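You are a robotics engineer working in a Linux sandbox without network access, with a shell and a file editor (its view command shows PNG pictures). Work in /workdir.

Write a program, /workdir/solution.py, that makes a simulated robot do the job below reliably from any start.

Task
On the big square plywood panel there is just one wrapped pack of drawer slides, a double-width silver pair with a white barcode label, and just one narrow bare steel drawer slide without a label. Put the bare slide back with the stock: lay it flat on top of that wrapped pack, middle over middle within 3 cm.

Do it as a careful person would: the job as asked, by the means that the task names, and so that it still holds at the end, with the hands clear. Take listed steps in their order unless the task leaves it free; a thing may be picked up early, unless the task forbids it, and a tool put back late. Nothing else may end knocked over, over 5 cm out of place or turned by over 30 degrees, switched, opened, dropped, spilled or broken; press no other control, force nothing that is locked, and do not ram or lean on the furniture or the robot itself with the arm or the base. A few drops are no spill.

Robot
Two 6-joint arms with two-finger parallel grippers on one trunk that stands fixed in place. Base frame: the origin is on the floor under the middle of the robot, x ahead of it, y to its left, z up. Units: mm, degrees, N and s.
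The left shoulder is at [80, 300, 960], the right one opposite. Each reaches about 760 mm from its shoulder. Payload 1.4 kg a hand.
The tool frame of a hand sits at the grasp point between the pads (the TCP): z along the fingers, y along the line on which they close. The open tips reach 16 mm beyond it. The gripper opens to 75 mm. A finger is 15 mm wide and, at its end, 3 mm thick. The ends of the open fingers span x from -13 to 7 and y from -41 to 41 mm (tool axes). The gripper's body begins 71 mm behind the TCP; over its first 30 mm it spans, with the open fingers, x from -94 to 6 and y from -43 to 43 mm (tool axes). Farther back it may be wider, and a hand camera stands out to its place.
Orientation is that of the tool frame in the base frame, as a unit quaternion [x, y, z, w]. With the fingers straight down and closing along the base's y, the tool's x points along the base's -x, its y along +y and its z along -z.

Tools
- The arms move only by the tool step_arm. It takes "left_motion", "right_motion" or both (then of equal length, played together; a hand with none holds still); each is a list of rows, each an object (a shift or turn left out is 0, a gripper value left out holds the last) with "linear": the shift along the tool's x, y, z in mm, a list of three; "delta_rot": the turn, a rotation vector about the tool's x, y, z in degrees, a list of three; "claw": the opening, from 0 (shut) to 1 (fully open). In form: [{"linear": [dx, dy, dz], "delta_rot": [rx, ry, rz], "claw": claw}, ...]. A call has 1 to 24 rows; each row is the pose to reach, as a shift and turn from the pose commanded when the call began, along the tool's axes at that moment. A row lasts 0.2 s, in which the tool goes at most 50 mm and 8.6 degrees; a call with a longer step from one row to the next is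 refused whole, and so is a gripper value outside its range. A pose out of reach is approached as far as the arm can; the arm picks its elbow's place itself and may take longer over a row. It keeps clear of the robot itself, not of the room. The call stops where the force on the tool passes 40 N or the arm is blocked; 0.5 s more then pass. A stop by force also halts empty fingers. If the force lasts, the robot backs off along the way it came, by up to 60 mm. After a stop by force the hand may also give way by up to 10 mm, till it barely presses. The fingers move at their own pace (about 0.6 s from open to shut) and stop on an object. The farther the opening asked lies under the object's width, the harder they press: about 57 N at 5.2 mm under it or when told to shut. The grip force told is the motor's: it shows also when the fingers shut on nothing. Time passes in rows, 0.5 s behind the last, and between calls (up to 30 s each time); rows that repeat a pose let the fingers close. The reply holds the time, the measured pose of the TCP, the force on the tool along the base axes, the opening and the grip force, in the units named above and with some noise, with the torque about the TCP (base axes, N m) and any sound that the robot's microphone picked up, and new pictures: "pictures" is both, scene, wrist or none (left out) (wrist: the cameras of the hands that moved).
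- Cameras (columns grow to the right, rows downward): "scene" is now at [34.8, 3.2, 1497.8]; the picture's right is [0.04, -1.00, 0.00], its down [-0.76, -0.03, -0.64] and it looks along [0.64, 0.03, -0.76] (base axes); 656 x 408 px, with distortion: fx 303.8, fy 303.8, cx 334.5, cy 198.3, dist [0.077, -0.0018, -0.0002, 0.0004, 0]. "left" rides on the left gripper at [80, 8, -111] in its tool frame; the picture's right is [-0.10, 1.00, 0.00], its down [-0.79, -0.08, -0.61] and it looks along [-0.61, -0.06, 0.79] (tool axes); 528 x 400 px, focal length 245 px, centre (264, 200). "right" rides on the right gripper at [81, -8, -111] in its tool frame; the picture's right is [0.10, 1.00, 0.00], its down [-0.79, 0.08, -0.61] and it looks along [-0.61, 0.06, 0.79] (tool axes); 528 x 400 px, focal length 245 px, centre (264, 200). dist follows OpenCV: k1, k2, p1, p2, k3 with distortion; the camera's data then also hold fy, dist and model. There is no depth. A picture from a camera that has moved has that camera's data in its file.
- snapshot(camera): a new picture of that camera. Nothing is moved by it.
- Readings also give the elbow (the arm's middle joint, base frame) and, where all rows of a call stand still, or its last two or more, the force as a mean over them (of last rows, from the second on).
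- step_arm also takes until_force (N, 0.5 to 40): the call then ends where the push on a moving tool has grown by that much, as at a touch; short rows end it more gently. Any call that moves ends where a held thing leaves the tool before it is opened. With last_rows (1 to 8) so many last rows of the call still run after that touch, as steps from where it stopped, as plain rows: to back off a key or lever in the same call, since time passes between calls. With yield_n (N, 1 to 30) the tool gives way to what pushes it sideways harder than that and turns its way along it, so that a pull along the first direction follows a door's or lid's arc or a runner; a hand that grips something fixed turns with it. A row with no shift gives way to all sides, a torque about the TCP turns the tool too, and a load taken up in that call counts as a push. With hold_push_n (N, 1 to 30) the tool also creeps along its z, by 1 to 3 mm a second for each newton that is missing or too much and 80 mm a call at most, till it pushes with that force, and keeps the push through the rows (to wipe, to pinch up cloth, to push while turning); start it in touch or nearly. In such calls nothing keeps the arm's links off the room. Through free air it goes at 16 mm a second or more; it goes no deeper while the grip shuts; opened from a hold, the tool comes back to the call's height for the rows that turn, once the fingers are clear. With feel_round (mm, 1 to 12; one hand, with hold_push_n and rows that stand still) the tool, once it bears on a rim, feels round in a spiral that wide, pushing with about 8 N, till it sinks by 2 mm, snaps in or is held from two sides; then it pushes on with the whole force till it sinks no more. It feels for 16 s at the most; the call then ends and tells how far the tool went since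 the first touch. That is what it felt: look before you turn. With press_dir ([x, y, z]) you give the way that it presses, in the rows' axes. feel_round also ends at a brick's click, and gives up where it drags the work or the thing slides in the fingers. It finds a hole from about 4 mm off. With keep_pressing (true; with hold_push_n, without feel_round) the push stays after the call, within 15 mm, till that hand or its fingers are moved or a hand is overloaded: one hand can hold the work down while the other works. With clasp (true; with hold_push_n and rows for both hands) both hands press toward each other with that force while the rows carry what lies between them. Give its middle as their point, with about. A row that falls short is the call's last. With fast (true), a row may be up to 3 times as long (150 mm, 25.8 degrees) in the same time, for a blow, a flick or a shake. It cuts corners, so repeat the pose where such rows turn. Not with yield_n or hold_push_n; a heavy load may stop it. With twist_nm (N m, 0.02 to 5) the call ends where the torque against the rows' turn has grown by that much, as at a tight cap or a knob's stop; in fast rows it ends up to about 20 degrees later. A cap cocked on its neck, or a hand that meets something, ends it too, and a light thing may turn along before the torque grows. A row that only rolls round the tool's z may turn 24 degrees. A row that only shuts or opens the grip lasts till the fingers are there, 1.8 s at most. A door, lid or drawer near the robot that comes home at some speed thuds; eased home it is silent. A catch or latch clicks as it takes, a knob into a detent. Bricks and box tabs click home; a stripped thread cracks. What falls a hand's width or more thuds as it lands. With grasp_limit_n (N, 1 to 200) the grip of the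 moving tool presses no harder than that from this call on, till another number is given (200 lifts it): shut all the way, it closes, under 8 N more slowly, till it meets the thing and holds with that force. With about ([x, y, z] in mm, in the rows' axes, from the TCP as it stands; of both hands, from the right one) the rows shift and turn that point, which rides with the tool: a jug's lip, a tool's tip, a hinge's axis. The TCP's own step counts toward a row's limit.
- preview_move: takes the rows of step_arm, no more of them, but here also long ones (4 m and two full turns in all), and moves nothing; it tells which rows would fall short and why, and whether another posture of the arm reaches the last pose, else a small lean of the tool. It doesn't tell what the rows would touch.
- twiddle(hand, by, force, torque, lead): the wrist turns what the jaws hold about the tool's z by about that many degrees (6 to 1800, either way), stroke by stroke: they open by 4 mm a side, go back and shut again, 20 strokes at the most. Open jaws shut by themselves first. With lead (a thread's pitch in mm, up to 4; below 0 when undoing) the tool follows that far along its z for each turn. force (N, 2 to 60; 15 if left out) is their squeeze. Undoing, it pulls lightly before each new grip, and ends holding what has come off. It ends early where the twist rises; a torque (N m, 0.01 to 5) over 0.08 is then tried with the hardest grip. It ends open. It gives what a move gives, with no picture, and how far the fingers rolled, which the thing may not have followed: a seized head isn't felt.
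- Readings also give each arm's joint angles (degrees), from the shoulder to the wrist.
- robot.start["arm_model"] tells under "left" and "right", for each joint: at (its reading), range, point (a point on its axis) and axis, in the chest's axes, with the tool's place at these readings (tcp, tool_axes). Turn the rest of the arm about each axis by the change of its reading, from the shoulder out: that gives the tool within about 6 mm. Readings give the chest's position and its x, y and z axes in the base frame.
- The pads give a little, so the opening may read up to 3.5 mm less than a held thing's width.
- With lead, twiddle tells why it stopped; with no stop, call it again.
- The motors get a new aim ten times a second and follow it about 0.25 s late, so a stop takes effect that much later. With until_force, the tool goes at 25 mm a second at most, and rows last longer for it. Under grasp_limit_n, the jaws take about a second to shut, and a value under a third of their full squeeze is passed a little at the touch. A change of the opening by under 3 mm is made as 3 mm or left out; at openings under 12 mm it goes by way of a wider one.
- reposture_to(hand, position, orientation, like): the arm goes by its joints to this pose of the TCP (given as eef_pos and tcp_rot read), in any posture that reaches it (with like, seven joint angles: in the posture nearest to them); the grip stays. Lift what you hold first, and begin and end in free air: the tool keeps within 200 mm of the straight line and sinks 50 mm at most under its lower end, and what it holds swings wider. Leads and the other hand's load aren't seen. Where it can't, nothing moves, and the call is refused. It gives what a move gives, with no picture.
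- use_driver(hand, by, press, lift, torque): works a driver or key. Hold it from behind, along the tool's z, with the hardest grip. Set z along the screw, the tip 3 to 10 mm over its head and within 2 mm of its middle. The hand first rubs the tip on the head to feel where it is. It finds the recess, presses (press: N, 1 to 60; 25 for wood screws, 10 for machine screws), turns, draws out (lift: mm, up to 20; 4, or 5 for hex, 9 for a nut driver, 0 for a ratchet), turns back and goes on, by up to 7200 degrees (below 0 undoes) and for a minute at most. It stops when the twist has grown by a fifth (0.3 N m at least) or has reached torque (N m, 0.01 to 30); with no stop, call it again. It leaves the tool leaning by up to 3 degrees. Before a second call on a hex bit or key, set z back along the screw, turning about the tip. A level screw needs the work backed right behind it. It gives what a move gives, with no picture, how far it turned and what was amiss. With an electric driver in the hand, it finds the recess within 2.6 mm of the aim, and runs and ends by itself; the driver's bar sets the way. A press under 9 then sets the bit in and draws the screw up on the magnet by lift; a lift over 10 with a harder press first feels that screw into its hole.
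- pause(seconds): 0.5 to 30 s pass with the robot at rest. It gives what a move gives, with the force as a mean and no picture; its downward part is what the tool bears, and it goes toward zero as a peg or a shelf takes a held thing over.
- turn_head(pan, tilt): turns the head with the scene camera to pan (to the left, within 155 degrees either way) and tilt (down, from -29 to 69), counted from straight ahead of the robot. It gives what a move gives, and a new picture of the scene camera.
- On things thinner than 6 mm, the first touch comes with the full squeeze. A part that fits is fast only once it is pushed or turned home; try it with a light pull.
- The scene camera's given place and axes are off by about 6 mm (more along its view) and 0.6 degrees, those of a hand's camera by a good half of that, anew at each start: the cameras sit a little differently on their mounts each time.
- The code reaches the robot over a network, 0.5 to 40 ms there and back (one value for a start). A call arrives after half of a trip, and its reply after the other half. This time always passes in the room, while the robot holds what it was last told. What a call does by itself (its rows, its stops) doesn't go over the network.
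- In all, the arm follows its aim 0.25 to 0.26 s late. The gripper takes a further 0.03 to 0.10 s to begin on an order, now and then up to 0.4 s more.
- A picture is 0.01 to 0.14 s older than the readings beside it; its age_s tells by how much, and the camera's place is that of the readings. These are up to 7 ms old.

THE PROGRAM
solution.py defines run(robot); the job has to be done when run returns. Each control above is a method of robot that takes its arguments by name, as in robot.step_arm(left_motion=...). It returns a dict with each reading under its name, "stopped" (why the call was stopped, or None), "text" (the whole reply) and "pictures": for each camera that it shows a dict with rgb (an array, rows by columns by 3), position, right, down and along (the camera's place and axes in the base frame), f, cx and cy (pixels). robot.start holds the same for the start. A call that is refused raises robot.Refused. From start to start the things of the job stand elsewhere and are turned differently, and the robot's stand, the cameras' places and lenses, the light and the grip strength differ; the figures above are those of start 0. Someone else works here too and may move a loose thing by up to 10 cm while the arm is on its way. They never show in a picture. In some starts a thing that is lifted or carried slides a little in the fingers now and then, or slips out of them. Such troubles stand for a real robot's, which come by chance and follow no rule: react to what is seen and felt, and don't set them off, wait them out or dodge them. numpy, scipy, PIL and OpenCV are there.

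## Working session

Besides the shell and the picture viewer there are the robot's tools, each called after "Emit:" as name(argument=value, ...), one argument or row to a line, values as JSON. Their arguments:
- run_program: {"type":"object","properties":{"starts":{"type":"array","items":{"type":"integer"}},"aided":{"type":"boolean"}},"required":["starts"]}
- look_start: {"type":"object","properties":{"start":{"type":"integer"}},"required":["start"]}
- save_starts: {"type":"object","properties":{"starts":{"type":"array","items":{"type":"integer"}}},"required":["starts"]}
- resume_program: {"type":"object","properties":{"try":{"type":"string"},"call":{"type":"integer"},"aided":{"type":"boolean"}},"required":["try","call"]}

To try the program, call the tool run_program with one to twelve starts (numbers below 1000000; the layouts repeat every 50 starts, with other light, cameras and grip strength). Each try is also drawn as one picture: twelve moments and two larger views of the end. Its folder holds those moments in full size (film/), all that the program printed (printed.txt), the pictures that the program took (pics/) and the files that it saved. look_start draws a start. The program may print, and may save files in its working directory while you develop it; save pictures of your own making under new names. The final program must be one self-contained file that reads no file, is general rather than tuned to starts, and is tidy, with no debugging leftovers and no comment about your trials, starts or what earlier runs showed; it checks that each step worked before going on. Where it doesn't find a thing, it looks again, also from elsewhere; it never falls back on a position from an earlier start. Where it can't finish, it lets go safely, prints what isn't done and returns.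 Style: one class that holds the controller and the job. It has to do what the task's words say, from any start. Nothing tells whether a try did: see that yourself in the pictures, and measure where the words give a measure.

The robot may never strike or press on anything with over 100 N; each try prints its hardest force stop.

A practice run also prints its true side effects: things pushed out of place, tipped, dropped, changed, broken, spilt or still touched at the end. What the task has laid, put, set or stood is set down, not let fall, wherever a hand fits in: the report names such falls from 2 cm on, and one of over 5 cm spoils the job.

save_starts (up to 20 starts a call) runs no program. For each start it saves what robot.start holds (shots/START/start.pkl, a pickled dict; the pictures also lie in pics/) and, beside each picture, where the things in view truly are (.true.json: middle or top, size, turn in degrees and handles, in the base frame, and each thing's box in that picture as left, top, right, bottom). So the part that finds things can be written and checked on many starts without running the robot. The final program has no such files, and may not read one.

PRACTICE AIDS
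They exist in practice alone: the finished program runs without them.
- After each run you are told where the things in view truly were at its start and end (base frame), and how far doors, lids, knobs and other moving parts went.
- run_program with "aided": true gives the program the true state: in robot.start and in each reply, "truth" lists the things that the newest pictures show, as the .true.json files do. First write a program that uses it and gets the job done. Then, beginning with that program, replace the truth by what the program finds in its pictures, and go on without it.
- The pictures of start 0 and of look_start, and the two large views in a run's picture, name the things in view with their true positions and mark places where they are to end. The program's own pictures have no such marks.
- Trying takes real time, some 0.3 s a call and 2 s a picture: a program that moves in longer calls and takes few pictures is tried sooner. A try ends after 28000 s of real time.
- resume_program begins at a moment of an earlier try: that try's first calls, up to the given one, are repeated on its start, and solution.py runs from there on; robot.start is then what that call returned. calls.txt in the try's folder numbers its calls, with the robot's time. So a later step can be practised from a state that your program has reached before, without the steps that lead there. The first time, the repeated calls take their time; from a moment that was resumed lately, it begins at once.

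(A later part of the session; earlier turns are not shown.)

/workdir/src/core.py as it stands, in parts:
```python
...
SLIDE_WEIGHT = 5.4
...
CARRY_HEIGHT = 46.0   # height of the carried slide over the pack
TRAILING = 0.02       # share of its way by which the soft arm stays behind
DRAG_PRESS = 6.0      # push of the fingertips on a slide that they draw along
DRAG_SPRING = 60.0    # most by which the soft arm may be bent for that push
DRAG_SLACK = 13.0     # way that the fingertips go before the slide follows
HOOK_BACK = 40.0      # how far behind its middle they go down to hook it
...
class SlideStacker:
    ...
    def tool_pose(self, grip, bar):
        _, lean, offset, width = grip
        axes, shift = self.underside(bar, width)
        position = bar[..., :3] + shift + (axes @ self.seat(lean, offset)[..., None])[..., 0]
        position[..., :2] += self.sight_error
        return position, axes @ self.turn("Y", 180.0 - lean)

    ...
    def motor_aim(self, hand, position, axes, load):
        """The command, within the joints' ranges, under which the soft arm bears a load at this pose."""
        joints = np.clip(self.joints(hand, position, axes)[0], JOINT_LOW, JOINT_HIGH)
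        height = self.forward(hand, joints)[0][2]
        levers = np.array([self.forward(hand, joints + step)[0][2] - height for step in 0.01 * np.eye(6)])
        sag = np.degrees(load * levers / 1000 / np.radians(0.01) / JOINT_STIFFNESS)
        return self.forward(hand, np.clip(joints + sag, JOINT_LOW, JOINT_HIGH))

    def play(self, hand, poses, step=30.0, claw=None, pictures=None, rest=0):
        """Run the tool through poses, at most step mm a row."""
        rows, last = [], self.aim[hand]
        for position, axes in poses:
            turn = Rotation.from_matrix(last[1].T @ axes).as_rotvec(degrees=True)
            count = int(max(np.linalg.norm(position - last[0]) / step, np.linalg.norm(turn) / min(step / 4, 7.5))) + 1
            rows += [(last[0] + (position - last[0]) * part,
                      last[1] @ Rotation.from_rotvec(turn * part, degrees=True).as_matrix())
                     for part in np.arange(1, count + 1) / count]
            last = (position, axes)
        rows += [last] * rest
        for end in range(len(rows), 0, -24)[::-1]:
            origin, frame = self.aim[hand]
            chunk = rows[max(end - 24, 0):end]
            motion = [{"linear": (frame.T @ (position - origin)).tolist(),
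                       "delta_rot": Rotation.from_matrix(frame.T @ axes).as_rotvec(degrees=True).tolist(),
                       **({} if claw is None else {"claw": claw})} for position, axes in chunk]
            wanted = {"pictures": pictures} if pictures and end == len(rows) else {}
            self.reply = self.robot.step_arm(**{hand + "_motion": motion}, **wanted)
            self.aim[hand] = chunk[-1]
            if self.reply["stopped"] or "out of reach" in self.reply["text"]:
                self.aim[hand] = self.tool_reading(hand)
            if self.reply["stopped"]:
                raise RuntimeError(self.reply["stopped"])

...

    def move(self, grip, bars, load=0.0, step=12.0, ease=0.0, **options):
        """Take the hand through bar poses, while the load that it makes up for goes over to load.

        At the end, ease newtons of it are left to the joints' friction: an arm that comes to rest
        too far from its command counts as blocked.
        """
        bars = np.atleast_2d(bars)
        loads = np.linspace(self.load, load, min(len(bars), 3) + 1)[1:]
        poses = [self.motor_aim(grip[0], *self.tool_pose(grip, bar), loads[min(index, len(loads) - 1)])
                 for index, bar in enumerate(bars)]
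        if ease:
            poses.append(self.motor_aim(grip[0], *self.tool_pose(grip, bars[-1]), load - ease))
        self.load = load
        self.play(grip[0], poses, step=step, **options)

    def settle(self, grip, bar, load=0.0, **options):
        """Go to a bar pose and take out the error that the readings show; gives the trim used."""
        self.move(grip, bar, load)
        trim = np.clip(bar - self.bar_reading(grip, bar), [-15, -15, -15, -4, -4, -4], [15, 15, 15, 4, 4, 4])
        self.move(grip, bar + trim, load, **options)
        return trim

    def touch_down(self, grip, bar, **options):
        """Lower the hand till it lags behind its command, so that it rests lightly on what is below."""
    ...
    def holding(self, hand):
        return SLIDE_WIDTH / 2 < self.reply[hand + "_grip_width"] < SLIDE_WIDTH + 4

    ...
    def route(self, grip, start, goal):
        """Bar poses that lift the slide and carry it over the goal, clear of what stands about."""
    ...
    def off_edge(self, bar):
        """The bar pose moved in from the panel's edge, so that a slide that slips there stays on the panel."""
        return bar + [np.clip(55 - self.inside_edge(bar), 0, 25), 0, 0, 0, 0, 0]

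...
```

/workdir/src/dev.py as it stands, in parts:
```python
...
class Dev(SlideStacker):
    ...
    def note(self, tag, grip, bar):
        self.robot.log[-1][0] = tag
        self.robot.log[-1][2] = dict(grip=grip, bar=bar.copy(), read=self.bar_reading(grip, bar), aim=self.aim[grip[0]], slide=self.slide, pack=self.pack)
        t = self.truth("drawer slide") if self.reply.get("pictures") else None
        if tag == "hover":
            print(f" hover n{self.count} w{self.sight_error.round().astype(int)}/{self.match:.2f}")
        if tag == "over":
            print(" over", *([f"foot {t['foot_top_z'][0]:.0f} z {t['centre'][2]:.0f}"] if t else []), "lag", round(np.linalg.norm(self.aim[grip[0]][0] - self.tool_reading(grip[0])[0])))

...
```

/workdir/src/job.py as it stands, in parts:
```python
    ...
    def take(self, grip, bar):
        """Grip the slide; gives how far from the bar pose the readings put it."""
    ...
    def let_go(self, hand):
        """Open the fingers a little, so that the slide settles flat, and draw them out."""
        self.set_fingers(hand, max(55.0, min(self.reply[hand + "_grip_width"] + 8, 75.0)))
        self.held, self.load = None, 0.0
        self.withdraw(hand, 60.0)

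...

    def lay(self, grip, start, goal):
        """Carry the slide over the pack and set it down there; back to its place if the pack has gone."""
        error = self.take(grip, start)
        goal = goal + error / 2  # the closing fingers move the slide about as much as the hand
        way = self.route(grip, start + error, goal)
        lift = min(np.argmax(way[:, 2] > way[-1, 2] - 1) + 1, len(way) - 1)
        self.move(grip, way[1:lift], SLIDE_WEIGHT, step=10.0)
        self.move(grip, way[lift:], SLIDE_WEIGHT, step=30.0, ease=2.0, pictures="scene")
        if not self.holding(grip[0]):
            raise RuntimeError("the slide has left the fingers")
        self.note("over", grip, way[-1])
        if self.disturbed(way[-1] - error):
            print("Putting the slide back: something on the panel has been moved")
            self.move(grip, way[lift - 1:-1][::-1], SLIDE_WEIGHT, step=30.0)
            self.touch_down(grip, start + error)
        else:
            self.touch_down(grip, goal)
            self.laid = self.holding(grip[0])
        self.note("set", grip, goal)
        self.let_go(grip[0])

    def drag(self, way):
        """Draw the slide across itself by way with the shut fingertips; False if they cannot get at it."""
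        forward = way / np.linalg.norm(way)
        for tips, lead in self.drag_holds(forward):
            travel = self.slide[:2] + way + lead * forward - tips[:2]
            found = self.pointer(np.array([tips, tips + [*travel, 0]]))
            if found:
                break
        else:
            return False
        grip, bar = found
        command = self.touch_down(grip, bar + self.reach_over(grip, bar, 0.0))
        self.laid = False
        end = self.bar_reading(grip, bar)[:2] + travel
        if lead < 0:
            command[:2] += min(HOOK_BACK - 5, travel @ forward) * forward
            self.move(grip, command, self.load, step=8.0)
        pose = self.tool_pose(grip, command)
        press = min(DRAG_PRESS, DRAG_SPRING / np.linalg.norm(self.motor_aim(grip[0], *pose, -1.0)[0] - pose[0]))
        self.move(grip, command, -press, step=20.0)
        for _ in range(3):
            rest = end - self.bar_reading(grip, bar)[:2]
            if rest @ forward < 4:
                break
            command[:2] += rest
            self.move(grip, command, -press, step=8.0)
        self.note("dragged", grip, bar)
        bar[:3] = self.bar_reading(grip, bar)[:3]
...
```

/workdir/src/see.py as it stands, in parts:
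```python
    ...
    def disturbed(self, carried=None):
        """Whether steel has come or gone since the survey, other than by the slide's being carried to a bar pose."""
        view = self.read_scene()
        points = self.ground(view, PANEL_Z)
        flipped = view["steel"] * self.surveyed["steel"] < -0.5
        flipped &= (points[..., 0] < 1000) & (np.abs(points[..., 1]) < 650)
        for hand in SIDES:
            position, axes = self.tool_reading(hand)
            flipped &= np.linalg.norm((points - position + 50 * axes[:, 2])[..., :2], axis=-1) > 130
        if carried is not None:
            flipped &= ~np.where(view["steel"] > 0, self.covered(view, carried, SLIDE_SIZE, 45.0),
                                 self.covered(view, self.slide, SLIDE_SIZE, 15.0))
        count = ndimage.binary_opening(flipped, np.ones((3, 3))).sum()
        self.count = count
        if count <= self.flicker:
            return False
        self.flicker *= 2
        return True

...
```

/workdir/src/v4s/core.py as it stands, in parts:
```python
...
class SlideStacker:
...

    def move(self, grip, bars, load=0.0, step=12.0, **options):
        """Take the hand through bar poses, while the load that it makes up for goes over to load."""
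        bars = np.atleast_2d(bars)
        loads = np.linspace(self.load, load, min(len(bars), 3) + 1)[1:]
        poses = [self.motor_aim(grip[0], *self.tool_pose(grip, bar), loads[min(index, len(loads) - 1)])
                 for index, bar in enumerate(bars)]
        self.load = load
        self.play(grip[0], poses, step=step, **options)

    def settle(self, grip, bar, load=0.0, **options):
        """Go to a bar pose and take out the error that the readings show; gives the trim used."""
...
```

View /workdir/pics/m.png

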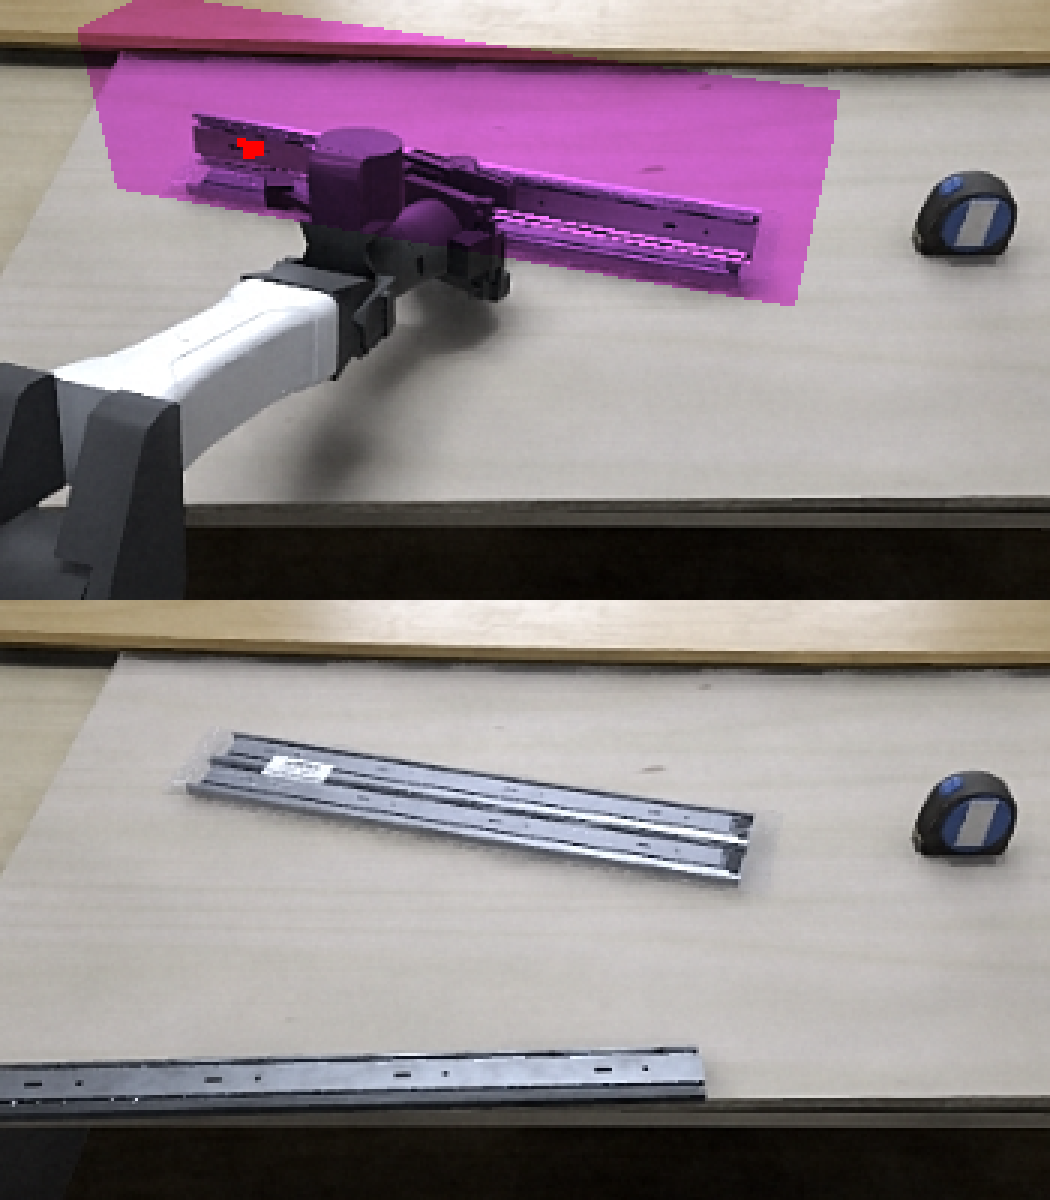

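```bash
cd /workdir/src; cat > ed.py <<'EOF'
def sub(f,a,b):
    f='/workdir/src/'+f;t=open(f).read(); assert t.count(a)==1,(f,a,t.count(a)); open(f,'w').write(t.replace(a,b))
def between(f,a,b,new):
    f='/workdir/src/'+f;t=open(f).read(); assert t.count(a)==1,(f,a); i=t.index(a); k=t.index(b,i); open(f,'w').write(t[:i]+new+t[k:])
EOF
python - <<'EOF'
from ed import *
between('core.py','    def move(self','    def settle(','''    def move(self, grip, bars, load=0.0, step=12.0, **options):
        """Take the hand through bar poses and make up for a load: one for each pose, or one to go over to."""
        bars = np.atleast_2d(bars)
        if np.isscalar(load):
            load = np.interp(np.arange(len(bars)), [-1, min(len(bars), 3) - 1], [self.load, load])
        poses = [self.motor_aim(grip[0], *self.tool_pose(grip, bar), weight) for bar, weight in zip(bars, load)]
        self.load = load[-1]
        self.play(grip[0], poses, step=step, **options)

''')
sub('core.py','''    def play(self''','''    def bearable(self, grip, bar):
        """The greatest load under which the arm may come to rest at a bar pose."""
        aims = [self.motor_aim(grip[0], *self.tool_pose(grip, bar), load)[0] for load in (0.0, -1.0)]
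        return MOST_SAG / np.linalg.norm(aims[1] - aims[0])

    def play(self''')
sub('core.py','''DRAG_SPRING = 60.0    # most by which the soft arm may be bent for that push
''','')
sub('core.py','''TRAILING = 0.02 ''','''MOST_SAG = 55.0       # an arm that ends a call farther from its command may count as blocked
TRAILING = 0.02 ''')
between('job.py','    def lay(self','    def drag(','''    def lay(self, grip, start, goal):
        """Carry the slide over the pack and set it down there; back to its place if the pack has gone."""
        error = self.take(grip, start)
        goal = goal + error / 2  # the closing fingers move the slide about as much as the hand
        way = self.route(grip, start + error, goal)
        lifted = min(np.argmax(way[:, 2] > way[-1, 2] - 1), len(way) - 2)
        halt = lifted + 1
        while halt + 1 < len(way) and self.bearable(grip, way[halt + 1]) > SLIDE_WEIGHT * 1.15:
            halt += 1
        self.move(grip, way[1:lifted + 1], SLIDE_WEIGHT, step=10.0)
        self.move(grip, way[lifted + 1:halt + 1], SLIDE_WEIGHT, step=30.0, pictures="scene")
        if not self.holding(grip[0]):
            raise RuntimeError("the slide has left the fingers")
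        self.note("over", grip, way[halt])
        moved = self.disturbed(way[halt] - error)
        if moved:
            print("Putting the slide back: something on the panel has been moved")
            goal = self.off_edge(start)
        rest = way[lifted:halt + 1][::-1] if moved else way[halt:]
        down = np.linspace(rest[-1], goal + [0, 0, 8, 0, 0, 0], 7)[1:]
        loads = SLIDE_WEIGHT * np.r_[np.ones(len(rest) - 1), np.linspace(0.95, 0.5, len(down))]
        self.move(grip, np.vstack([rest[1:], down]), loads, step=30.0)
        self.touch_down(grip, goal)
        self.laid = not moved and self.holding(grip[0])
        self.note("set", grip, goal)
        self.let_go(grip[0])

''')
sub('job.py','''        pose = self.tool_pose(grip, command)
        press = min(DRAG_PRESS, DRAG_SPRING / np.linalg.norm(self.motor_aim(grip[0], *pose, -1.0)[0] - pose[0]))
''','''        press = min(DRAG_PRESS, self.bearable(grip, command))
''')
sub('see.py','''        if count <= self.flicker:''','''        if count <= self.flicker * (1 if carried is None else 2.5):''')
EOF
cat core.py see.py job.py dev.py > ../solution.py; cat fuzz.py
```

```text
import sys,json,pickle,time,traceback
sys.path.insert(0,'/workdir')
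from solution import *
from multiprocessing import Pool
np.set_printoptions(precision=0,suppress=True,linewidth=200)
E=json.load(open('/workdir/edges.json'));E.update({'2':512,'25':515,'27':385,'36':330,'1':320,'9':320,'33':380,'37':520})
class Robot:
    Refused=type('Refused',(Exception,),{})
    def __init__(s,start):
        s.start=start;s.r={k:v for k,v in start.items() if k!='pictures'};s.r.update(stopped=None,text='')
    def step_arm(s,pictures=None,**kw):
        (k,rows),=kw.items();h=k.split('_')[0]
        assert 1<=len(rows)<=24
        p=np.array(s.r[h+'_eef_pos']);R=Rotation.from_quat(s.r[h+'_tcp_rot']);lp,lr=np.zeros(3),Rotation.identity()
        for row in rows:
            q,r=np.array(row['linear']),Rotation.from_rotvec(row['delta_rot'],degrees=True)
            assert np.linalg.norm(q-lp)<=50 and np.degrees((lr.inv()*r).magnitude())<=8.6 and np.isfinite(q).all();lp,lr=q,r
            s.low=min(getattr(s,'low',1e9),(p+R.apply(q))[2])
        s.r=dict(s.r);s.r.pop('pictures',None)
        s.r[h+'_eef_pos']=p+R.apply(lp);s.r[h+'_tcp_rot']=(R*lr).as_quat()
        if 'claw' in rows[-1]: s.r[h+'_grip_width']=max(45,75*rows[-1]['claw'])
        if pictures: s.r['pictures']={'scene':1}
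        return s.r
    def reposture_to(s,hand,position,orientation,like):
        s.r=dict(s.r);s.r[hand+'_eef_pos']=position;s.r[hand+'_tcp_rot']=orientation;return s.r
class J(SlideStacker):
    def disturbed(s,carried=None): s.reply['pictures']['scene'];return False
    def sight_slide(s,*a): pass
    def touch_down(s,grip,bar,**o): s.move(grip,bar,-1.0);return bar.copy()
    def lay(s,grip,start,goal):
        w=s.route(grip,start,goal);st=s.bar_strain(grip,w).max()
        super().lay(grip,start,goal);s.log.append(f'lay{start[4]:.0f}/{goal[4]:.0f}'+(f' st{st:.1f}' if st>1.3 else '')+(f' skew{s.wrap(goal[3]-s.pack[3],180):.0f}' if abs(s.wrap(goal[3]-s.pack[3],180))>5 else ''));s.fin=True
    def shift(s,grip,start,goal): super().shift(grip,start,goal);s.log.append('shift');s.place(goal[:2])
    def drag(s,way):
        if not super().drag(way): return False
        s.log.append("drag");s.place(s.slide[:2]+way);return True
    def place(s,xy):
        s.slide=s.slide.copy();s.slide[:2]=xy;s.slide[2]=PACK_TOP if s.pack_gap(s.slide[None,:2])==0 else PANEL_Z
def one(a):
    n,k=a;rng=np.random.default_rng(n*100+k+int(sys.argv[2]))
    j=J(Robot(pickle.load(open(f'/workdir/shots/{n}/start.pkl','rb'))));j.log=[];j.fin=False
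    t=json.load(open(f'/workdir/shots/{n}/pics/000_scene.true.json'))['things']
    j.slide=np.array([*t[0]['centre'][:2],932,t[0]['yaw'],0,0]);j.pack=np.array([*t[1]['centre'][:2],932,t[1]['yaw'],0,0]);j.edge=(E[str(n)],0)
    tape=[q for q in t if 'tape' in q['name']]
    if tape: j.obstacles=np.array(tape[0]['centre'][:2])+np.array([[x,y] for x in(-25,0,25) for y in(-35,0,35)])
    mode=sys.argv[1]
    if mode=='drop':
        f=rng.choice([rng.uniform(0.1,1),rng.uniform(0.6,1),1]);dy=j.wrap(j.pack[3]-j.slide[3],180)
        j.slide[3]+=dy*f+rng.normal()*4;j.place(j.slide[:2]+f*(j.pack-j.slide)[:2]+rng.normal(size=2)*8)
    else:
        s0,p0=j.slide.copy(),j.pack.copy()
        for _ in range(500):
            j.slide,j.pack=s0.copy(),p0.copy();b=j.slide if k%2 else j.pack
            b[:2]+=rng.uniform(40,100)*j.unit(rng.uniform(0,360));b[3]+=rng.normal()*5
            if j.clearance(j.slide)>10 and j.inside_edge(j.slide)>22 and j.gap(b,j.obstacles,500,93)>10 and j.pack[0]<815: break
    head=f'{n} {k} S{j.slide[:4]} P{j.pack[[0,1,3]]} gap{j.clearance(j.slide):.0f}';t0=time.time()
    try:
        for r in range(10):
            for h in SIDES: j.park(h)
            if not j.advance(j.plan()): j.log.append('DEADEND');break
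            if j.fin: break
        else: j.log.append('LOOP')
    except Exception as e:
        j.log.append('EXC '+repr(e)+('' if isinstance(e,RuntimeError) else traceback.format_exc()))
    return head+' '+' '.join(j.log)+(f' at{j.slide[:4]}' if not j.fin else ''),j.fin,len(j.log)
if __name__=='__main__':
    ns=eval(sys.argv[4]) if len(sys.argv)>4 else range(40)
    with Pool(2) as p: res=p.map(one,[(n,k) for n in ns for k in range(int(sys.argv[3]))],1)
    for o,f,l in res:
        if not f or l>4 or ' st' in o or 'skew' in o: print(o)
    print(sum(f for _,f,_ in res),len(res),np.bincount([l for _,_,l in res]))
```

```bash
cd /workdir/src; python - <<'EOF'
from ed import *
sub('core.py','MOST_SAG = 55.0','MOST_SAG = 52.0')
sub('job.py',' > SLIDE_WEIGHT * 1.15:',' > SLIDE_WEIGHT:')
sub('dev.py','''print(" over", ''','''print(" over", bar[[0, 1, 4]].astype(int), ''')
EOF
python build.py; time python fuzz.py drop 1 2; cat core.py see.py job.py dev.py > ../solution.py
```

```text
950 [(644, 121)]
16 0 S[790.  54. 947.  82.] P[805.  80.  75.] gap0 DEADEND at[790.  54. 947.  82.]
16 1 S[799.  80. 947.  77.] P[805.  80.  75.] gap0 DEADEND at[799.  80. 947.  77.]
25 1 S[812. 113. 947.  85.] P[812. 102. -92.] gap0 DEADEND at[812. 113. 947.  85.]
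37 1 S[815.  92. 947.  75.] P[809. 101.  77.] gap0 DEADEND at[815.  92. 947.  75.]
76 80 [ 0 25 41 13  1]
real	2m0.115s
user	3m53.769s
sys	0m0.567s
```

Emit:
run_program(
  starts=[125,166,138,216,175,225,237,212,217,229,100,118],
  aided=true,
)

```text
start 125: the program ran to its end; ended at 103 s after 51 calls; force stops 0; side effects: none; picture: runs/029_start125/film.png
truly, at the start (base frame, mm): drawer slide middle [544.0, -39.0, 938.0], turned 90.0 degrees; wrapped drawer slide pack middle [812.0, 102.0, 939.0], turned -92.0 degrees; slide inner rail middle [544.0, -44.0, 942.0], slid to -0.0 (shut 0.0, open 240.0); slide middle rail middle [544.0, -39.0, 936.0], slid to 0.0 (shut 0.0, open 240.0); tape measure middle [800.0, -400.0, 965.0], turned 90.0 degrees
truly, at the end (base frame, mm): drawer slide middle [808.0, 99.0, 953.0], turned 87.0 degrees; wrapped drawer slide pack middle [812.0, 102.0, 939.0], turned -92.0 degrees
truly, parts that move: slide inner rail slides from 0 (shut) to 240 (open) mm: -0 at the start, -0 to -0 on the way, 0 at the end; slide middle rail slides from 0 (shut) to 240 (open) mm: 0 at the start, 0 to 0 on the way, 0 at the end
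S [553 -28 932 90] m0.74 e24 gap 188 miss [-263 -136] TRUE [-268 -141] z938 t0 yaw2 abs[9 10]
 plan shift ('left', -30, 110) -4 [553 131  90  -8] 
 hover n0 w[-3  0]/0.95
S [545 124 932 91] m0.77 e19 gap 191 miss [-271  16] TRUE [-273  17] z938 t0 yaw3 abs[6 5]
 plan lay ('left', 30, 0) 8 [817 109 -91  68] 
 hover n0 w[-12   0]/0.81
 over [654 118  35] foot 988 z 1006 lag 50
S [813 107 947 87] m0.81 e286 gap 0 miss [-4 0] TRUE [-4 -3] z953 t0 yaw-1 abs[5 8]
Done: the slide lies on the pack, 4 mm from its middle.

start 166: the program ran to its end; ended at 266 s after 135 calls; force stops 0; side effects: none; picture: runs/029_start166/film.png
truly, at the start (base frame, mm): drawer slide middle [587.0, -55.0, 938.0], turned 90.0 degrees; wrapped drawer slide pack middle [805.0, 80.0, 939.0], turned 75.0 degrees; slide inner rail middle [587.0, -60.0, 942.0], slid to -0.0 (shut 0.0, open 240.0); slide middle rail middle [587.0, -55.0, 936.0], slid to -0.0 (shut 0.0, open 240.0)
truly, at the end (base frame, mm): drawer slide middle [794.0, 79.0, 953.0], turned 91.0 degrees; wrapped drawer slide pack middle [805.0, 80.0, 939.0], turned 75.0 degrees
truly, parts that move: slide inner rail slides from 0 (shut) to 240 (open) mm: -0 at the start, -0 to 0.1 on the way, 0 at the end; slide middle rail slides from 0 (shut) to 240 (open) mm: -0 at the start, -0 to 0.1 on the way, 0 at the end
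S [606 -60 932 90] m0.55 e122 gap 91 miss [-223 -132] TRUE [-218 -135] z938 t0 yaw15 abs[19 -5]
 plan DRAG [-85.   -0.1]
 hover n0 w[-18   0]/0.86
S [527 -60 932 80] m0.67 e42 gap 184 miss [-302 -132] TRUE [-296 -134] z938 t0 yaw6 abs[18 -6]
 plan shift ('right', 25, -160) 0 [530  80  80   0] DRAG [-9.9  1.6]
 hover n0 w[-18   0]/1.01
Trying again: stopped in row 6 (right hand): the held thing left the tool; the commanded pose is now the measured one
S [537 -37 932 80] m0.64 e53 gap 178 miss [-292 -109] TRUE [-286 -111] z938 t0 yaw6 abs[18 -6]
 plan shift ('right', 25, -160) 0 [536  83  80   0] DRAG [-19.7   3.2]
 hover n0 w[-18   0]/0.94
S [540 84 932 80] m0.58 e58 gap 195 miss [-289  13] TRUE [-281  12] z938 t0 yaw5 abs[16 -7]
 plan lay ('left', 30, 0) 8 [824  74 -89  68] DRAG [-24.6   4.2]
 hover n0 w[-18   0]/0.77
S [517 92 932 77] m0.59 e35 gap 230 miss [-312  21] TRUE [-303  16] z938 t0 yaw2 abs[15 -3]
 plan lay ('left', 30, 0) 4 [824  74 -89  68] 
 hover n0 w[-20   0]/1.00
Trying again: stopped in row 16 (left hand): the held thing left the tool; the commanded pose is now the measured one
S [540 89 932 76] m0.54 e58 gap 211 miss [-289  18] TRUE [-282  14] z938 t0 yaw1 abs[17 -4]
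 plan lay ('left', 25, 0) 8 [ 824   74 -100   68] DRAG [-24.3   5.8]
 hover n0 w[-19   0]/0.83
S [517 98 932 73] m0.51 e35 gap 231 miss [-312  27] TRUE [-303  20] z938 t0 yaw-2 abs[15 -1]
 plan lay ('left', 30, 0) 8 [824  74 -89  68] 
 hover n0 w[-21   1]/1.02
 over [656  88  38] foot 999 z 1020 lag 51
S [816 73 947 89] m0.84 e334 gap 0 miss [-13  2] TRUE [-11 -1] z953 t0 yaw16 abs[22 -5]
Done: the slide lies on the pack, 13 mm from its middle.

start 138: the program ran to its end; ended at 285 s after 139 calls; force stops 0; side effects: none; picture: runs/029_start138/film.png
truly, at the start (base frame, mm): drawer slide middle [414.0, -236.0, 938.0], turned 90.0 degrees; wrapped drawer slide pack middle [636.0, 125.0, 939.0], turned -82.0 degrees; slide inner rail middle [414.0, -241.0, 942.0], slid to -0.0 (shut 0.0, open 240.0); slide middle rail middle [414.0, -236.0, 936.0], slid to 0.0 (shut 0.0, open 240.0); tape measure middle [600.0, -400.0, 965.0], turned 90.0 degrees
truly, at the end (base frame, mm): drawer slide middle [618.0, 129.0, 953.0], turned 99.0 degrees; wrapped drawer slide pack middle [636.0, 125.0, 939.0], turned -82.0 degrees; tape measure middle [600.0, -400.0, 965.0], turned 90.0 degrees
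truly, parts that move: slide inner rail slides from 0 (shut) to 240 (open) mm: -0 at the start, -0 to -0 on the way, 0 at the end; slide middle rail slides from 0 (shut) to 240 (open) mm: 0 at the start, 0 to 0.1 on the way, 0 at the end
S [419 -238 932  90] m0.86 e95 gap 169 miss [-223 -364] TRUE [-222 -361] z938 t0 yaw-8 abs[5 -2]
 plan lay ('right', -20, 0) 0 [647 133 -82  56] 
 hover n0 w[-2  0]/1.08
Trying again: stopped in row 12 (right hand): the held thing left the tool; the commanded pose is now the measured one
S [426 -242 932  89] m0.79 e102 gap 159 miss [-216 -368] TRUE [-215 -364] z938 t0 yaw-9 abs[5 -3]
 plan lay ('right', -25, 0) 0 [647 133 -82  54] 
 hover n0 w[-4  0]/1.08
Trying again: stopped in row 9 (right hand): the held thing left the tool; the commanded pose is now the measured one
S [434 -244 932  88] m0.79 e110 gap 150 miss [-208 -371] TRUE [-208 -367] z938 t0 yaw-9 abs[6 -2]
 plan lay ('right', -25, 0) 0 [647 133 -82  54] 
 hover n0 w[-4  0]/1.03
Trying again: stopped in row 13 (right hand): the held thing left the tool; the commanded pose is now the measured one
S [440 -246 932  88] m0.71 e116 gap 144 miss [-202 -373] TRUE [-201 -369] z938 t0 yaw-9 abs[5 -2]
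 plan lay ('right', -25, 0) 0 [647 133 -82  54] 
 hover n0 w[-3  0]/1.00
 over [448  33  27] foot 957 z 988 lag 52
Trying again: stopped in row 6 (right hand): the held thing left the tool; the commanded pose is now the measured one
S [473 82 932 95] m0.72 e153 gap 97 miss [-170 -43] TRUE [-168 -41] z938 t0 yaw-2 abs[5 -1]
 plan lay ('left', 35, 0) 0 [646 127 -82  28] 
 hover n0 w[-8 -1]/0.81
Trying again: stopped in row 12 (left hand): the held thing left the tool; the commanded pose is now the measured one
S [460 83 932 95] m0.74 e140 gap 109 miss [-182 -43] TRUE [-181 -41] z938 t0 yaw-2 abs[5 0]
 plan lay ('left', 30, 0) 0 [647 127 -82  28] 
 hover n0 w[-9 -1]/0.87
Trying again: stopped in row 9 (left hand): the held thing left the tool; the commanded pose is now the measured one
S [583 119 932 98] m0.95 e264 gap 0 miss [-59 -7] TRUE [-68 -13] z946 t22 yaw0 abs[15 7]
 plan DRAG [-69.3 -10.1]
 hover n0 w[-17  -2]/0.78
S [509 102 932 99] m0.64 e190 gap 61 miss [-133 -23] TRUE [-134 -23] z938 t0 yaw1 abs[7 0]
 plan lay ('left', 30, 0) 0 [646 126 -82  26] 
 hover n0 w[-11  -1]/0.83
 over [647 126  34] foot 1003 z 1022 lag 54
S [623 130 947 99] m0.89 e304 gap 0 miss [-19  4] TRUE [-18  4] z953 t0 yaw1 abs[5 1]
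Done: the slide lies on the pack, 20 mm from its middle.

start 216: the program ran to its end; ended at 135 s after 68 calls; force stops 0; side effects: none; picture: runs/029_start216/film.png
truly, at the start (base frame, mm): drawer slide middle [587.0, -55.0, 938.0], turned 90.0 degrees; wrapped drawer slide pack middle [805.0, 80.0, 939.0], turned 75.0 degrees; slide inner rail middle [587.0, -60.0, 942.0], slid to -0.0 (shut 0.0, open 240.0); slide middle rail middle [587.0, -55.0, 936.0], slid to -0.0 (shut 0.0, open 240.0)
truly, at the end (base frame, mm): drawer slide middle [792.0, 76.0, 953.0], turned 74.0 degrees; wrapped drawer slide pack middle [805.0, 80.0, 939.0], turned 75.0 degrees
truly, parts that move: slide inner rail slides from 0 (shut) to 240 (open) mm: -0 at the start, -0 to -0 on the way, 0 at the end; slide middle rail slides from 0 (shut) to 240 (open) mm: -0 at the start, -0 to -0 on the way, 0 at the end
S [589 -57 932 90] m0.53 e117 gap 79 miss [-211 -132] TRUE [-218 -135] z938 t0 yaw15 abs[2 -2]
 plan shift ('left', -30, 110) -11 [518 122  90  -4] DRAG [-75.   -0.5]
 hover n0 w[-1  0]/0.92
S [520 -54 932 79] m0.59 e48 gap 165 miss [-280 -130] TRUE [-287 -134] z938 t0 yaw5 abs[2 0]
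 plan shift ('right', 25, -195) 0 [518 149  79   0] 
 hover n0 w[-2  0]/1.11
S [523 145 932 78] m0.58 e54 gap 205 miss [-277  69] TRUE [-282  68] z938 t0 yaw3 abs[0 -2]
 plan lay ('left', 15, 0) 8 [ 800   76 -104   68] DRAG [-9.8  2.1]
 hover n0 w[-8  1]/0.81
 over [644 113  38] foot 990 z 1006 lag 57
S [788 70 947 74] m0.87 e318 gap 0 miss [-12 -5] TRUE [-13 -4] z953 t0 yaw-1 abs[-3 -5]
Done: the slide lies on the pack, 13 mm from its middle.

start 175: the program ran to its end; ended at 212 s after 96 calls; force stops 0; side effects: none; picture: runs/029_start175/film.png
truly, at the start (base frame, mm): drawer slide middle [544.0, -39.0, 938.0], turned 90.0 degrees; wrapped drawer slide pack middle [812.0, 102.0, 939.0], turned -92.0 degrees; slide inner rail middle [544.0, -44.0, 942.0], slid to -0.0 (shut 0.0, open 240.0); slide middle rail middle [544.0, -39.0, 936.0], slid to 0.0 (shut 0.0, open 240.0); tape measure middle [800.0, -400.0, 965.0], turned 90.0 degrees
truly, at the end (base frame, mm): drawer slide middle [807.0, 96.0, 953.0], turned 87.0 degrees; wrapped drawer slide pack middle [812.0, 102.0, 939.0], turned -92.0 degrees
truly, parts that move: slide inner rail slides from 0 (shut) to 240 (open) mm: -0 at the start, -0 to -0 on the way, 0 at the end; slide middle rail slides from 0 (shut) to 240 (open) mm: 0 at the start, 0 to 0 on the way, 0 at the end
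S [541 -34 932 88] m0.62 e22 gap 194 miss [-268 -139] TRUE [-268 -141] z938 t0 yaw2 abs[-2 4]
 plan shift ('right', -30, 160) 4 [544 105 -91   0] 
 hover n0 w[12  0]/0.98
S [550 111 932 92] m0.55 e32 gap 174 miss [-259  5] TRUE [-263  1] z938 t0 yaw4 abs[1 8]
 plan lay ('left', 30, 0) 8 [803 108 -91  68] 
 hover n0 w[-6 -1]/0.72
Trying again: stopped in row 18 (left hand): the held thing left the tool; the commanded pose is now the measured one
S [565 112 932 91] m0.47 e47 gap 163 miss [-244  6] TRUE [-250  5] z938 t0 yaw3 abs[3 5]
 plan lay ('left', 30, 0) 8 [814 105 -91  68] DRAG [-10.   -0.2]
 hover n0 w[-3 -1]/0.89
Trying again: stopped in row 13 (left hand): the held thing left the tool; the commanded pose is now the measured one
S [566 113 932 90] m0.46 e48 gap 164 miss [-243  8] TRUE [-248  7] z938 t0 yaw3 abs[2 4]
 plan lay ('left', 30, 0) 8 [814 104 -91  68] DRAG [-15.   -0.3]
 hover n0 w[-2 -1]/0.94
Trying again: stopped in row 14 (left hand): the held thing left the tool; the commanded pose is now the measured one
S [571 116 932 90] m0.46 e53 gap 160 miss [-238  11] TRUE [-243  10] z938 t0 yaw2 abs[2 4]
 plan lay ('left', 35, 0) 8 [808 106 -91  66] DRAG [-20.   -0.2]
 hover n0 w[-3 -1]/0.93
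 over [645 112  35] foot 976 z 997 lag 52
S [803 102 947 87] m0.85 e285 gap 0 miss [-5 -2] TRUE [-5 -6] z953 t0 yaw-1 abs[-3 6]
Done: the slide lies on the pack, 6 mm from its middle.

start 225: the program ran to its end; ended at 17 s after 7 calls; force stops 0; side effects: none; picture: runs/029_start225/film.png
truly, at the start (base frame, mm): drawer slide middle [544.0, -39.0, 938.0], turned 90.0 degrees; wrapped drawer slide pack middle [812.0, 102.0, 939.0], turned -92.0 degrees; slide inner rail middle [544.0, -44.0, 942.0], slid to -0.0 (shut 0.0, open 240.0); slide middle rail middle [544.0, -39.0, 936.0], slid to 0.0 (shut 0.0, open 240.0); tape measure middle [800.0, -400.0, 965.0], turned 90.0 degrees
truly, at the end (base frame, mm): drawer slide middle [544.0, -39.0, 938.0], turned 90.0 degrees; wrapped drawer slide pack middle [812.0, 102.0, 939.0], turned -92.0 degrees
truly, parts that move: slide inner rail slides from 0 (shut) to 240 (open) mm: -0 at the start, -0 to -0 on the way, -0 at the end; slide middle rail slides from 0 (shut) to 240 (open) mm: 0 at the start, 0 to 0 on the way, 0 at the end
S [552 -36 932 90] m0.81 e25 gap 195 miss [-271 -139] TRUE [-268 -141] z938 t0 yaw2 abs[8 2]
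 plan 
Not done: the slide is 305 mm from the middle of the pack, and it could not be taken and set down there.

start 237: the program ran to its end; ended at 278 s after 135 calls; force stops 0; side effects: none; picture: runs/029_start237/film.png
truly, at the start (base frame, mm): drawer slide middle [586.0, -141.0, 938.0], turned 90.0 degrees; wrapped drawer slide pack middle [809.0, 101.0, 939.0], turned 77.0 degrees; slide inner rail middle [586.0, -146.0, 942.0], slid to -0.0 (shut 0.0, open 240.0); slide middle rail middle [586.0, -141.0, 936.0], slid to -0.0 (shut 0.0, open 240.0); tape measure middle [800.0, -300.0, 965.0], turned 90.0 degrees
truly, at the end (base frame, mm): drawer slide middle [794.0, 92.0, 953.0], turned 78.0 degrees; wrapped drawer slide pack middle [809.0, 101.0, 939.0], turned 77.0 degrees
truly, parts that move: slide inner rail slides from 0 (shut) to 240 (open) mm: -0 at the start, -0 to -0 on the way, 0 at the end; slide middle rail slides from 0 (shut) to 240 (open) mm: -0 at the start, -0 to -0 on the way, 0 at the end
S [594 -130 932  89] m0.65 e67 gap 97 miss [-218 -237] TRUE [-223 -242] z938 t0 yaw13 abs[8 11]
 plan DRAG [-35.   0.]
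 hover n0 w[-11   0]/0.98
S [557 -126 932  94] m0.72 e31 gap 133 miss [-255 -233] TRUE [-257 -242] z938 t0 yaw17 abs[5 14]
 plan shift ('left', 35, -160) 8 [550 153 -85   8] 
 hover n0 w[-3  1]/0.94
Trying again: stopped in row 6 (left hand): the held thing left the tool; the commanded pose is now the measured one
S [578 -89 932 94] m0.59 e53 gap 109 miss [-234 -196] TRUE [-238 -201] z938 t0 yaw17 abs[7 10]
 plan shift ('left', -20, 160) -8 [575 151  94  -8] DRAG [-19.9  -1.5]
 hover n0 w[-10   0]/0.98
S [560 -87 932 97] m0.68 e35 gap 123 miss [-251 -195] TRUE [-254 -202] z938 t0 yaw20 abs[5 13]
 plan shift ('left', 35, -195) 0 [557  52 -82   4] 
 hover n0 w[-5  1]/0.99
Trying again: stopped in row 8 (left hand): the held thing left the tool; the commanded pose is now the measured one
S [570 -83 932 96] m0.64 e44 gap 114 miss [-242 -191] TRUE [-245 -201] z938 t0 yaw20 abs[6 16]
 plan shift ('left', -25, 225) 0 [565  77  96  -4] DRAG [-9.9 -1.2]
 hover n0 w[-7  1]/0.93
Trying again: stopped in row 8 (left hand): the held thing left the tool; the commanded pose is now the measured one
S [578 -37 932 96] m0.63 e53 gap 102 miss [-234 -144] TRUE [-238 -151] z938 t0 yaw19 abs[7 12]
 plan shift ('left', -20, 160) -4 [569 183  96  -8] DRAG [-19.9  -2.1]
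 hover n0 w[-11   0]/0.97
S [560 188 932 99] m0.69 e39 gap 104 miss [-251  81] TRUE [-253  75] z938 t0 yaw22 abs[4 12]
 plan lay ('left', 20, 0) 8 [ 817  105 -102   68] 
 hover n0 w[-8  1]/0.73
 over [667 154  39] foot 1003 z 1021 lag 53
S [797 99 947 77] m0.87 e274 gap 0 miss [-15 -8] TRUE [-15 -9] z953 t0 yaw1 abs[3 7]
Done: the slide lies on the pack, 18 mm from its middle.

start 212: the program ran to its end; ended at 104 s after 51 calls; force stops 0; side effects: none; picture: runs/029_start212/film.png
truly, at the start (base frame, mm): drawer slide middle [528.0, -111.0, 938.0], turned 90.0 degrees; wrapped drawer slide pack middle [770.0, 136.0, 939.0], turned -124.0 degrees; slide inner rail middle [528.0, -116.0, 942.0], slid to -0.0 (shut 0.0, open 240.0); slide middle rail middle [528.0, -111.0, 936.0], slid to -0.0 (shut 0.0, open 240.0)
truly, at the end (base frame, mm): drawer slide middle [766.0, 130.0, 953.0], turned 55.0 degrees; wrapped drawer slide pack middle [770.0, 136.0, 939.0], turned -124.0 degrees
truly, parts that move: slide inner rail slides from 0 (shut) to 240 (open) mm: -0 at the start, -0 to -0 on the way, 0 at the end; slide middle rail slides from 0 (shut) to 240 (open) mm: -0 at the start, -0 to -0 on the way, 0 at the end
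S [527 -99 932 90] m0.56 e55 gap 33 miss [-234 -238] TRUE [-242 -247] z938 t0 yaw34 abs[0 11]
 plan shift ('left', -25, 160) 0 [527 140  90  -8] DRAG [-15.   0.]
 hover n0 w[2 0]/0.90
S [520 129 932 88] m0.52 e51 gap 44 miss [-241  -9] TRUE [-250  -9] z938 t0 yaw33 abs[0 2]
 plan lay ('left', 10, 0) 8 [ 766  139 -123   64] DRAG [-10.    0.2]
 hover n0 w[-4  0]/0.96
 over [650 134  39] foot 982 z 1001 lag 58
S [753 131 947 55] m0.92 e285 gap 0 miss [-7 -7] TRUE [-4 -6] z953 t0 yaw-1 abs[-12  1]
Done: the slide lies on the pack, 11 mm from its middle.

start 217: the program ran to its end; ended at 136 s after 67 calls; force stops 0; side effects: none; picture: runs/029_start217/film.png
truly, at the start (base frame, mm): drawer slide middle [599.0, -84.0, 938.0], turned 90.0 degrees; wrapped drawer slide pack middle [736.0, 82.0, 939.0], turned -101.0 degrees; slide inner rail middle [599.0, -89.0, 942.0], slid to -0.0 (shut 0.0, open 240.0); slide middle rail middle [599.0, -84.0, 936.0], slid to 0.0 (shut 0.0, open 240.0)
truly, at the end (base frame, mm): drawer slide middle [745.0, 72.0, 953.0], turned 76.0 degrees; wrapped drawer slide pack middle [736.0, 82.0, 939.0], turned -101.0 degrees
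truly, parts that move: slide inner rail slides from 0 (shut) to 240 (open) mm: -0 at the start, -0 to -0 on the way, 0 at the end; slide middle rail slides from 0 (shut) to 240 (open) mm: 0 at the start, 0 to 0 on the way, 0 at the end
S [594 -88 932 89] m0.55 e130 gap 16 miss [-136 -162] TRUE [-137 -166] z938 t0 yaw11 abs[-4 -4]
 plan shift ('right', -30, 0) 11 [524 -28 -90   0] DRAG [-80.    0.4]
 hover n0 w[3 0]/0.52
S [516 -84 932 82] m0.54 e52 gap 104 miss [-214 -157] TRUE [-216 -163] z938 t0 yaw5 abs[-3 -3]
 plan shift ('right', 35, -110) 0 [516  77  82   0] 
 hover n0 w[1 0]/0.97
S [502 77 932 82] m0.64 e38 gap 138 miss [-227  3] TRUE [-229  -1] z938 t0 yaw5 abs[-4 -3]
 plan lay ('left', 30, 0) 4 [ 735   73 -101   56] DRAG [ 9.9 -1.3]
 hover n0 w[1 0]/1.03
 over [638  75  39] foot 972 z 998 lag 54
S [737 66 947 76] m0.68 e273 gap 0 miss [6 -7] TRUE [ 9 -10] z953 t0 yaw-3 abs[-7 -5]
Done: the slide lies on the pack, 10 mm from its middle.

start 229: the program ran to its end; ended at 58 s after 28 calls; force stops 0; side effects: none; picture: runs/029_start229/film.png
truly, at the start (base frame, mm): drawer slide middle [500.0, -105.0, 938.0], turned 90.0 degrees; wrapped drawer slide pack middle [719.0, -13.0, 939.0], turned 84.0 degrees; slide inner rail middle [500.0, -110.0, 942.0], slid to -0.0 (shut 0.0, open 240.0); slide middle rail middle [500.0, -105.0, 936.0], slid to 0.0 (shut 0.0, open 240.0)
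truly, at the end (base frame, mm): drawer slide middle [724.0, -12.0, 953.0], turned 85.0 degrees; wrapped drawer slide pack middle [719.0, -13.0, 939.0], turned 84.0 degrees
truly, parts that move: slide inner rail slides from 0 (shut) to 240 (open) mm: -0 at the start, -0 to -0 on the way, 0 at the end; slide middle rail slides from 0 (shut) to 240 (open) mm: 0 at the start, 0 to 0 on the way, 0 at the end
S [511 -108 932  90] m0.66 e33 gap 125 miss [-218 -94] TRUE [-219 -92] z938 t0 yaw6 abs[11 -3]
 plan lay ('right', -20, 0) 4 [734 -12 -95  58] 
 hover n0 w[-12   0]/0.95
 over [640 -53  33] foot 983 z 1006 lag 51
S [730 -11 947 85] m0.65 e254 gap 0 miss [0 3] TRUE [5 1] z953 t0 yaw1 abs[6 0]
Done: the slide lies on the pack, 3 mm from its middle.

start 100: the program ran to its end; ended at 91 s after 45 calls; force stops 0; side effects: none; picture: runs/029_start100/film.png
truly, at the start (base frame, mm): drawer slide middle [555.0, -196.0, 938.0], turned 90.0 degrees; wrapped drawer slide pack middle [662.0, 108.0, 939.0], turned -88.0 degrees; slide inner rail middle [555.0, -201.0, 942.0], slid to -0.0 (shut 0.0, open 240.0); slide middle rail middle [555.0, -196.0, 936.0], slid to 0.0 (shut 0.0, open 240.0)
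truly, at the end (base frame, mm): drawer slide middle [657.0, 108.0, 953.0], turned 96.0 degrees; wrapped drawer slide pack middle [662.0, 108.0, 939.0], turned -88.0 degrees
truly, parts that move: slide inner rail slides from 0 (shut) to 240 (open) mm: -0 at the start, -0 to -0 on the way, 0 at the end; slide middle rail slides from 0 (shut) to 240 (open) mm: 0 at the start, 0 to 0 on the way, 0 at the end
S [564 -202 932  89] m0.62 e87 gap 35 miss [-103 -297] TRUE [-107 -304] z938 t0 yaw-2 abs[9 -6]
 plan lay ('right', -25, 0) 8 [670 101 -88  54] DRAG [-50.    0.3]
 hover n0 w[-8  0]/0.76
S [512 -199 932  91] m0.55 e35 gap 94 miss [-155 -295] TRUE [-158 -302] z938 t0 yaw0 abs[8 -5]
 plan lay ('right', -25, 0) 4 [671 101 -88  52] 
 hover n0 w[-8  0]/0.84
 over [618  -4  34] foot 982 z 1009 lag 52
S [660 97 947 96] m0.83 e186 gap 0 miss [-7 2] TRUE [-5 0] z953 t0 yaw4 abs[ 3 -10]
Done: the slide lies on the pack, 8 mm from its middle.

start 118: the program ran to its end; ended at 54 s after 27 calls; force stops 0; side effects: none; picture: runs/029_start118/film.png
truly, at the start (base frame, mm): drawer slide middle [422.0, -39.0, 938.0], turned 90.0 degrees; wrapped drawer slide pack middle [564.0, -2.0, 939.0], turned 91.0 degrees; slide middle rail middle [422.0, -39.0, 936.0], slid to -0.0 (shut 0.0, open 240.0); slide inner rail middle [422.0, -44.0, 942.0], slid to -0.0 (shut 0.0, open 240.0); tape measure middle [600.0, -400.0, 965.0], turned 90.0 degrees
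truly, at the end (base frame, mm): drawer slide middle [555.0, 0.0, 953.0], turned 92.0 degrees; wrapped drawer slide pack middle [564.0, -2.0, 939.0], turned 91.0 degrees; tape measure middle [600.0, -400.0, 965.0], turned 90.0 degrees
truly, parts that move: slide middle rail slides from 0 (shut) to 240 (open) mm: -0 at the start, -0 to -0 on the way, 0 at the end; slide inner rail slides from 0 (shut) to 240 (open) mm: -0 at the start, -0 to -0 on the way, 0 at the end
S [419 -19 932 89] m0.71 e102 gap 67 miss [-138 -34] TRUE [-142 -37] z938 t0 yaw-1 abs[-2 19]
 plan lay ('left', 35, 0) 0 [561  15 -89  20] 
 hover n0 w[9 0]/0.84
 over [561  15  26] foot 991 z 1007 lag 52
S [548 15 947 91] m0.81 e230 gap 0 miss [-10  0] TRUE [-9 2] z953 t0 yaw1 abs[-6 15]
Done: the slide lies on the pack, 11 mm from its middle.
```

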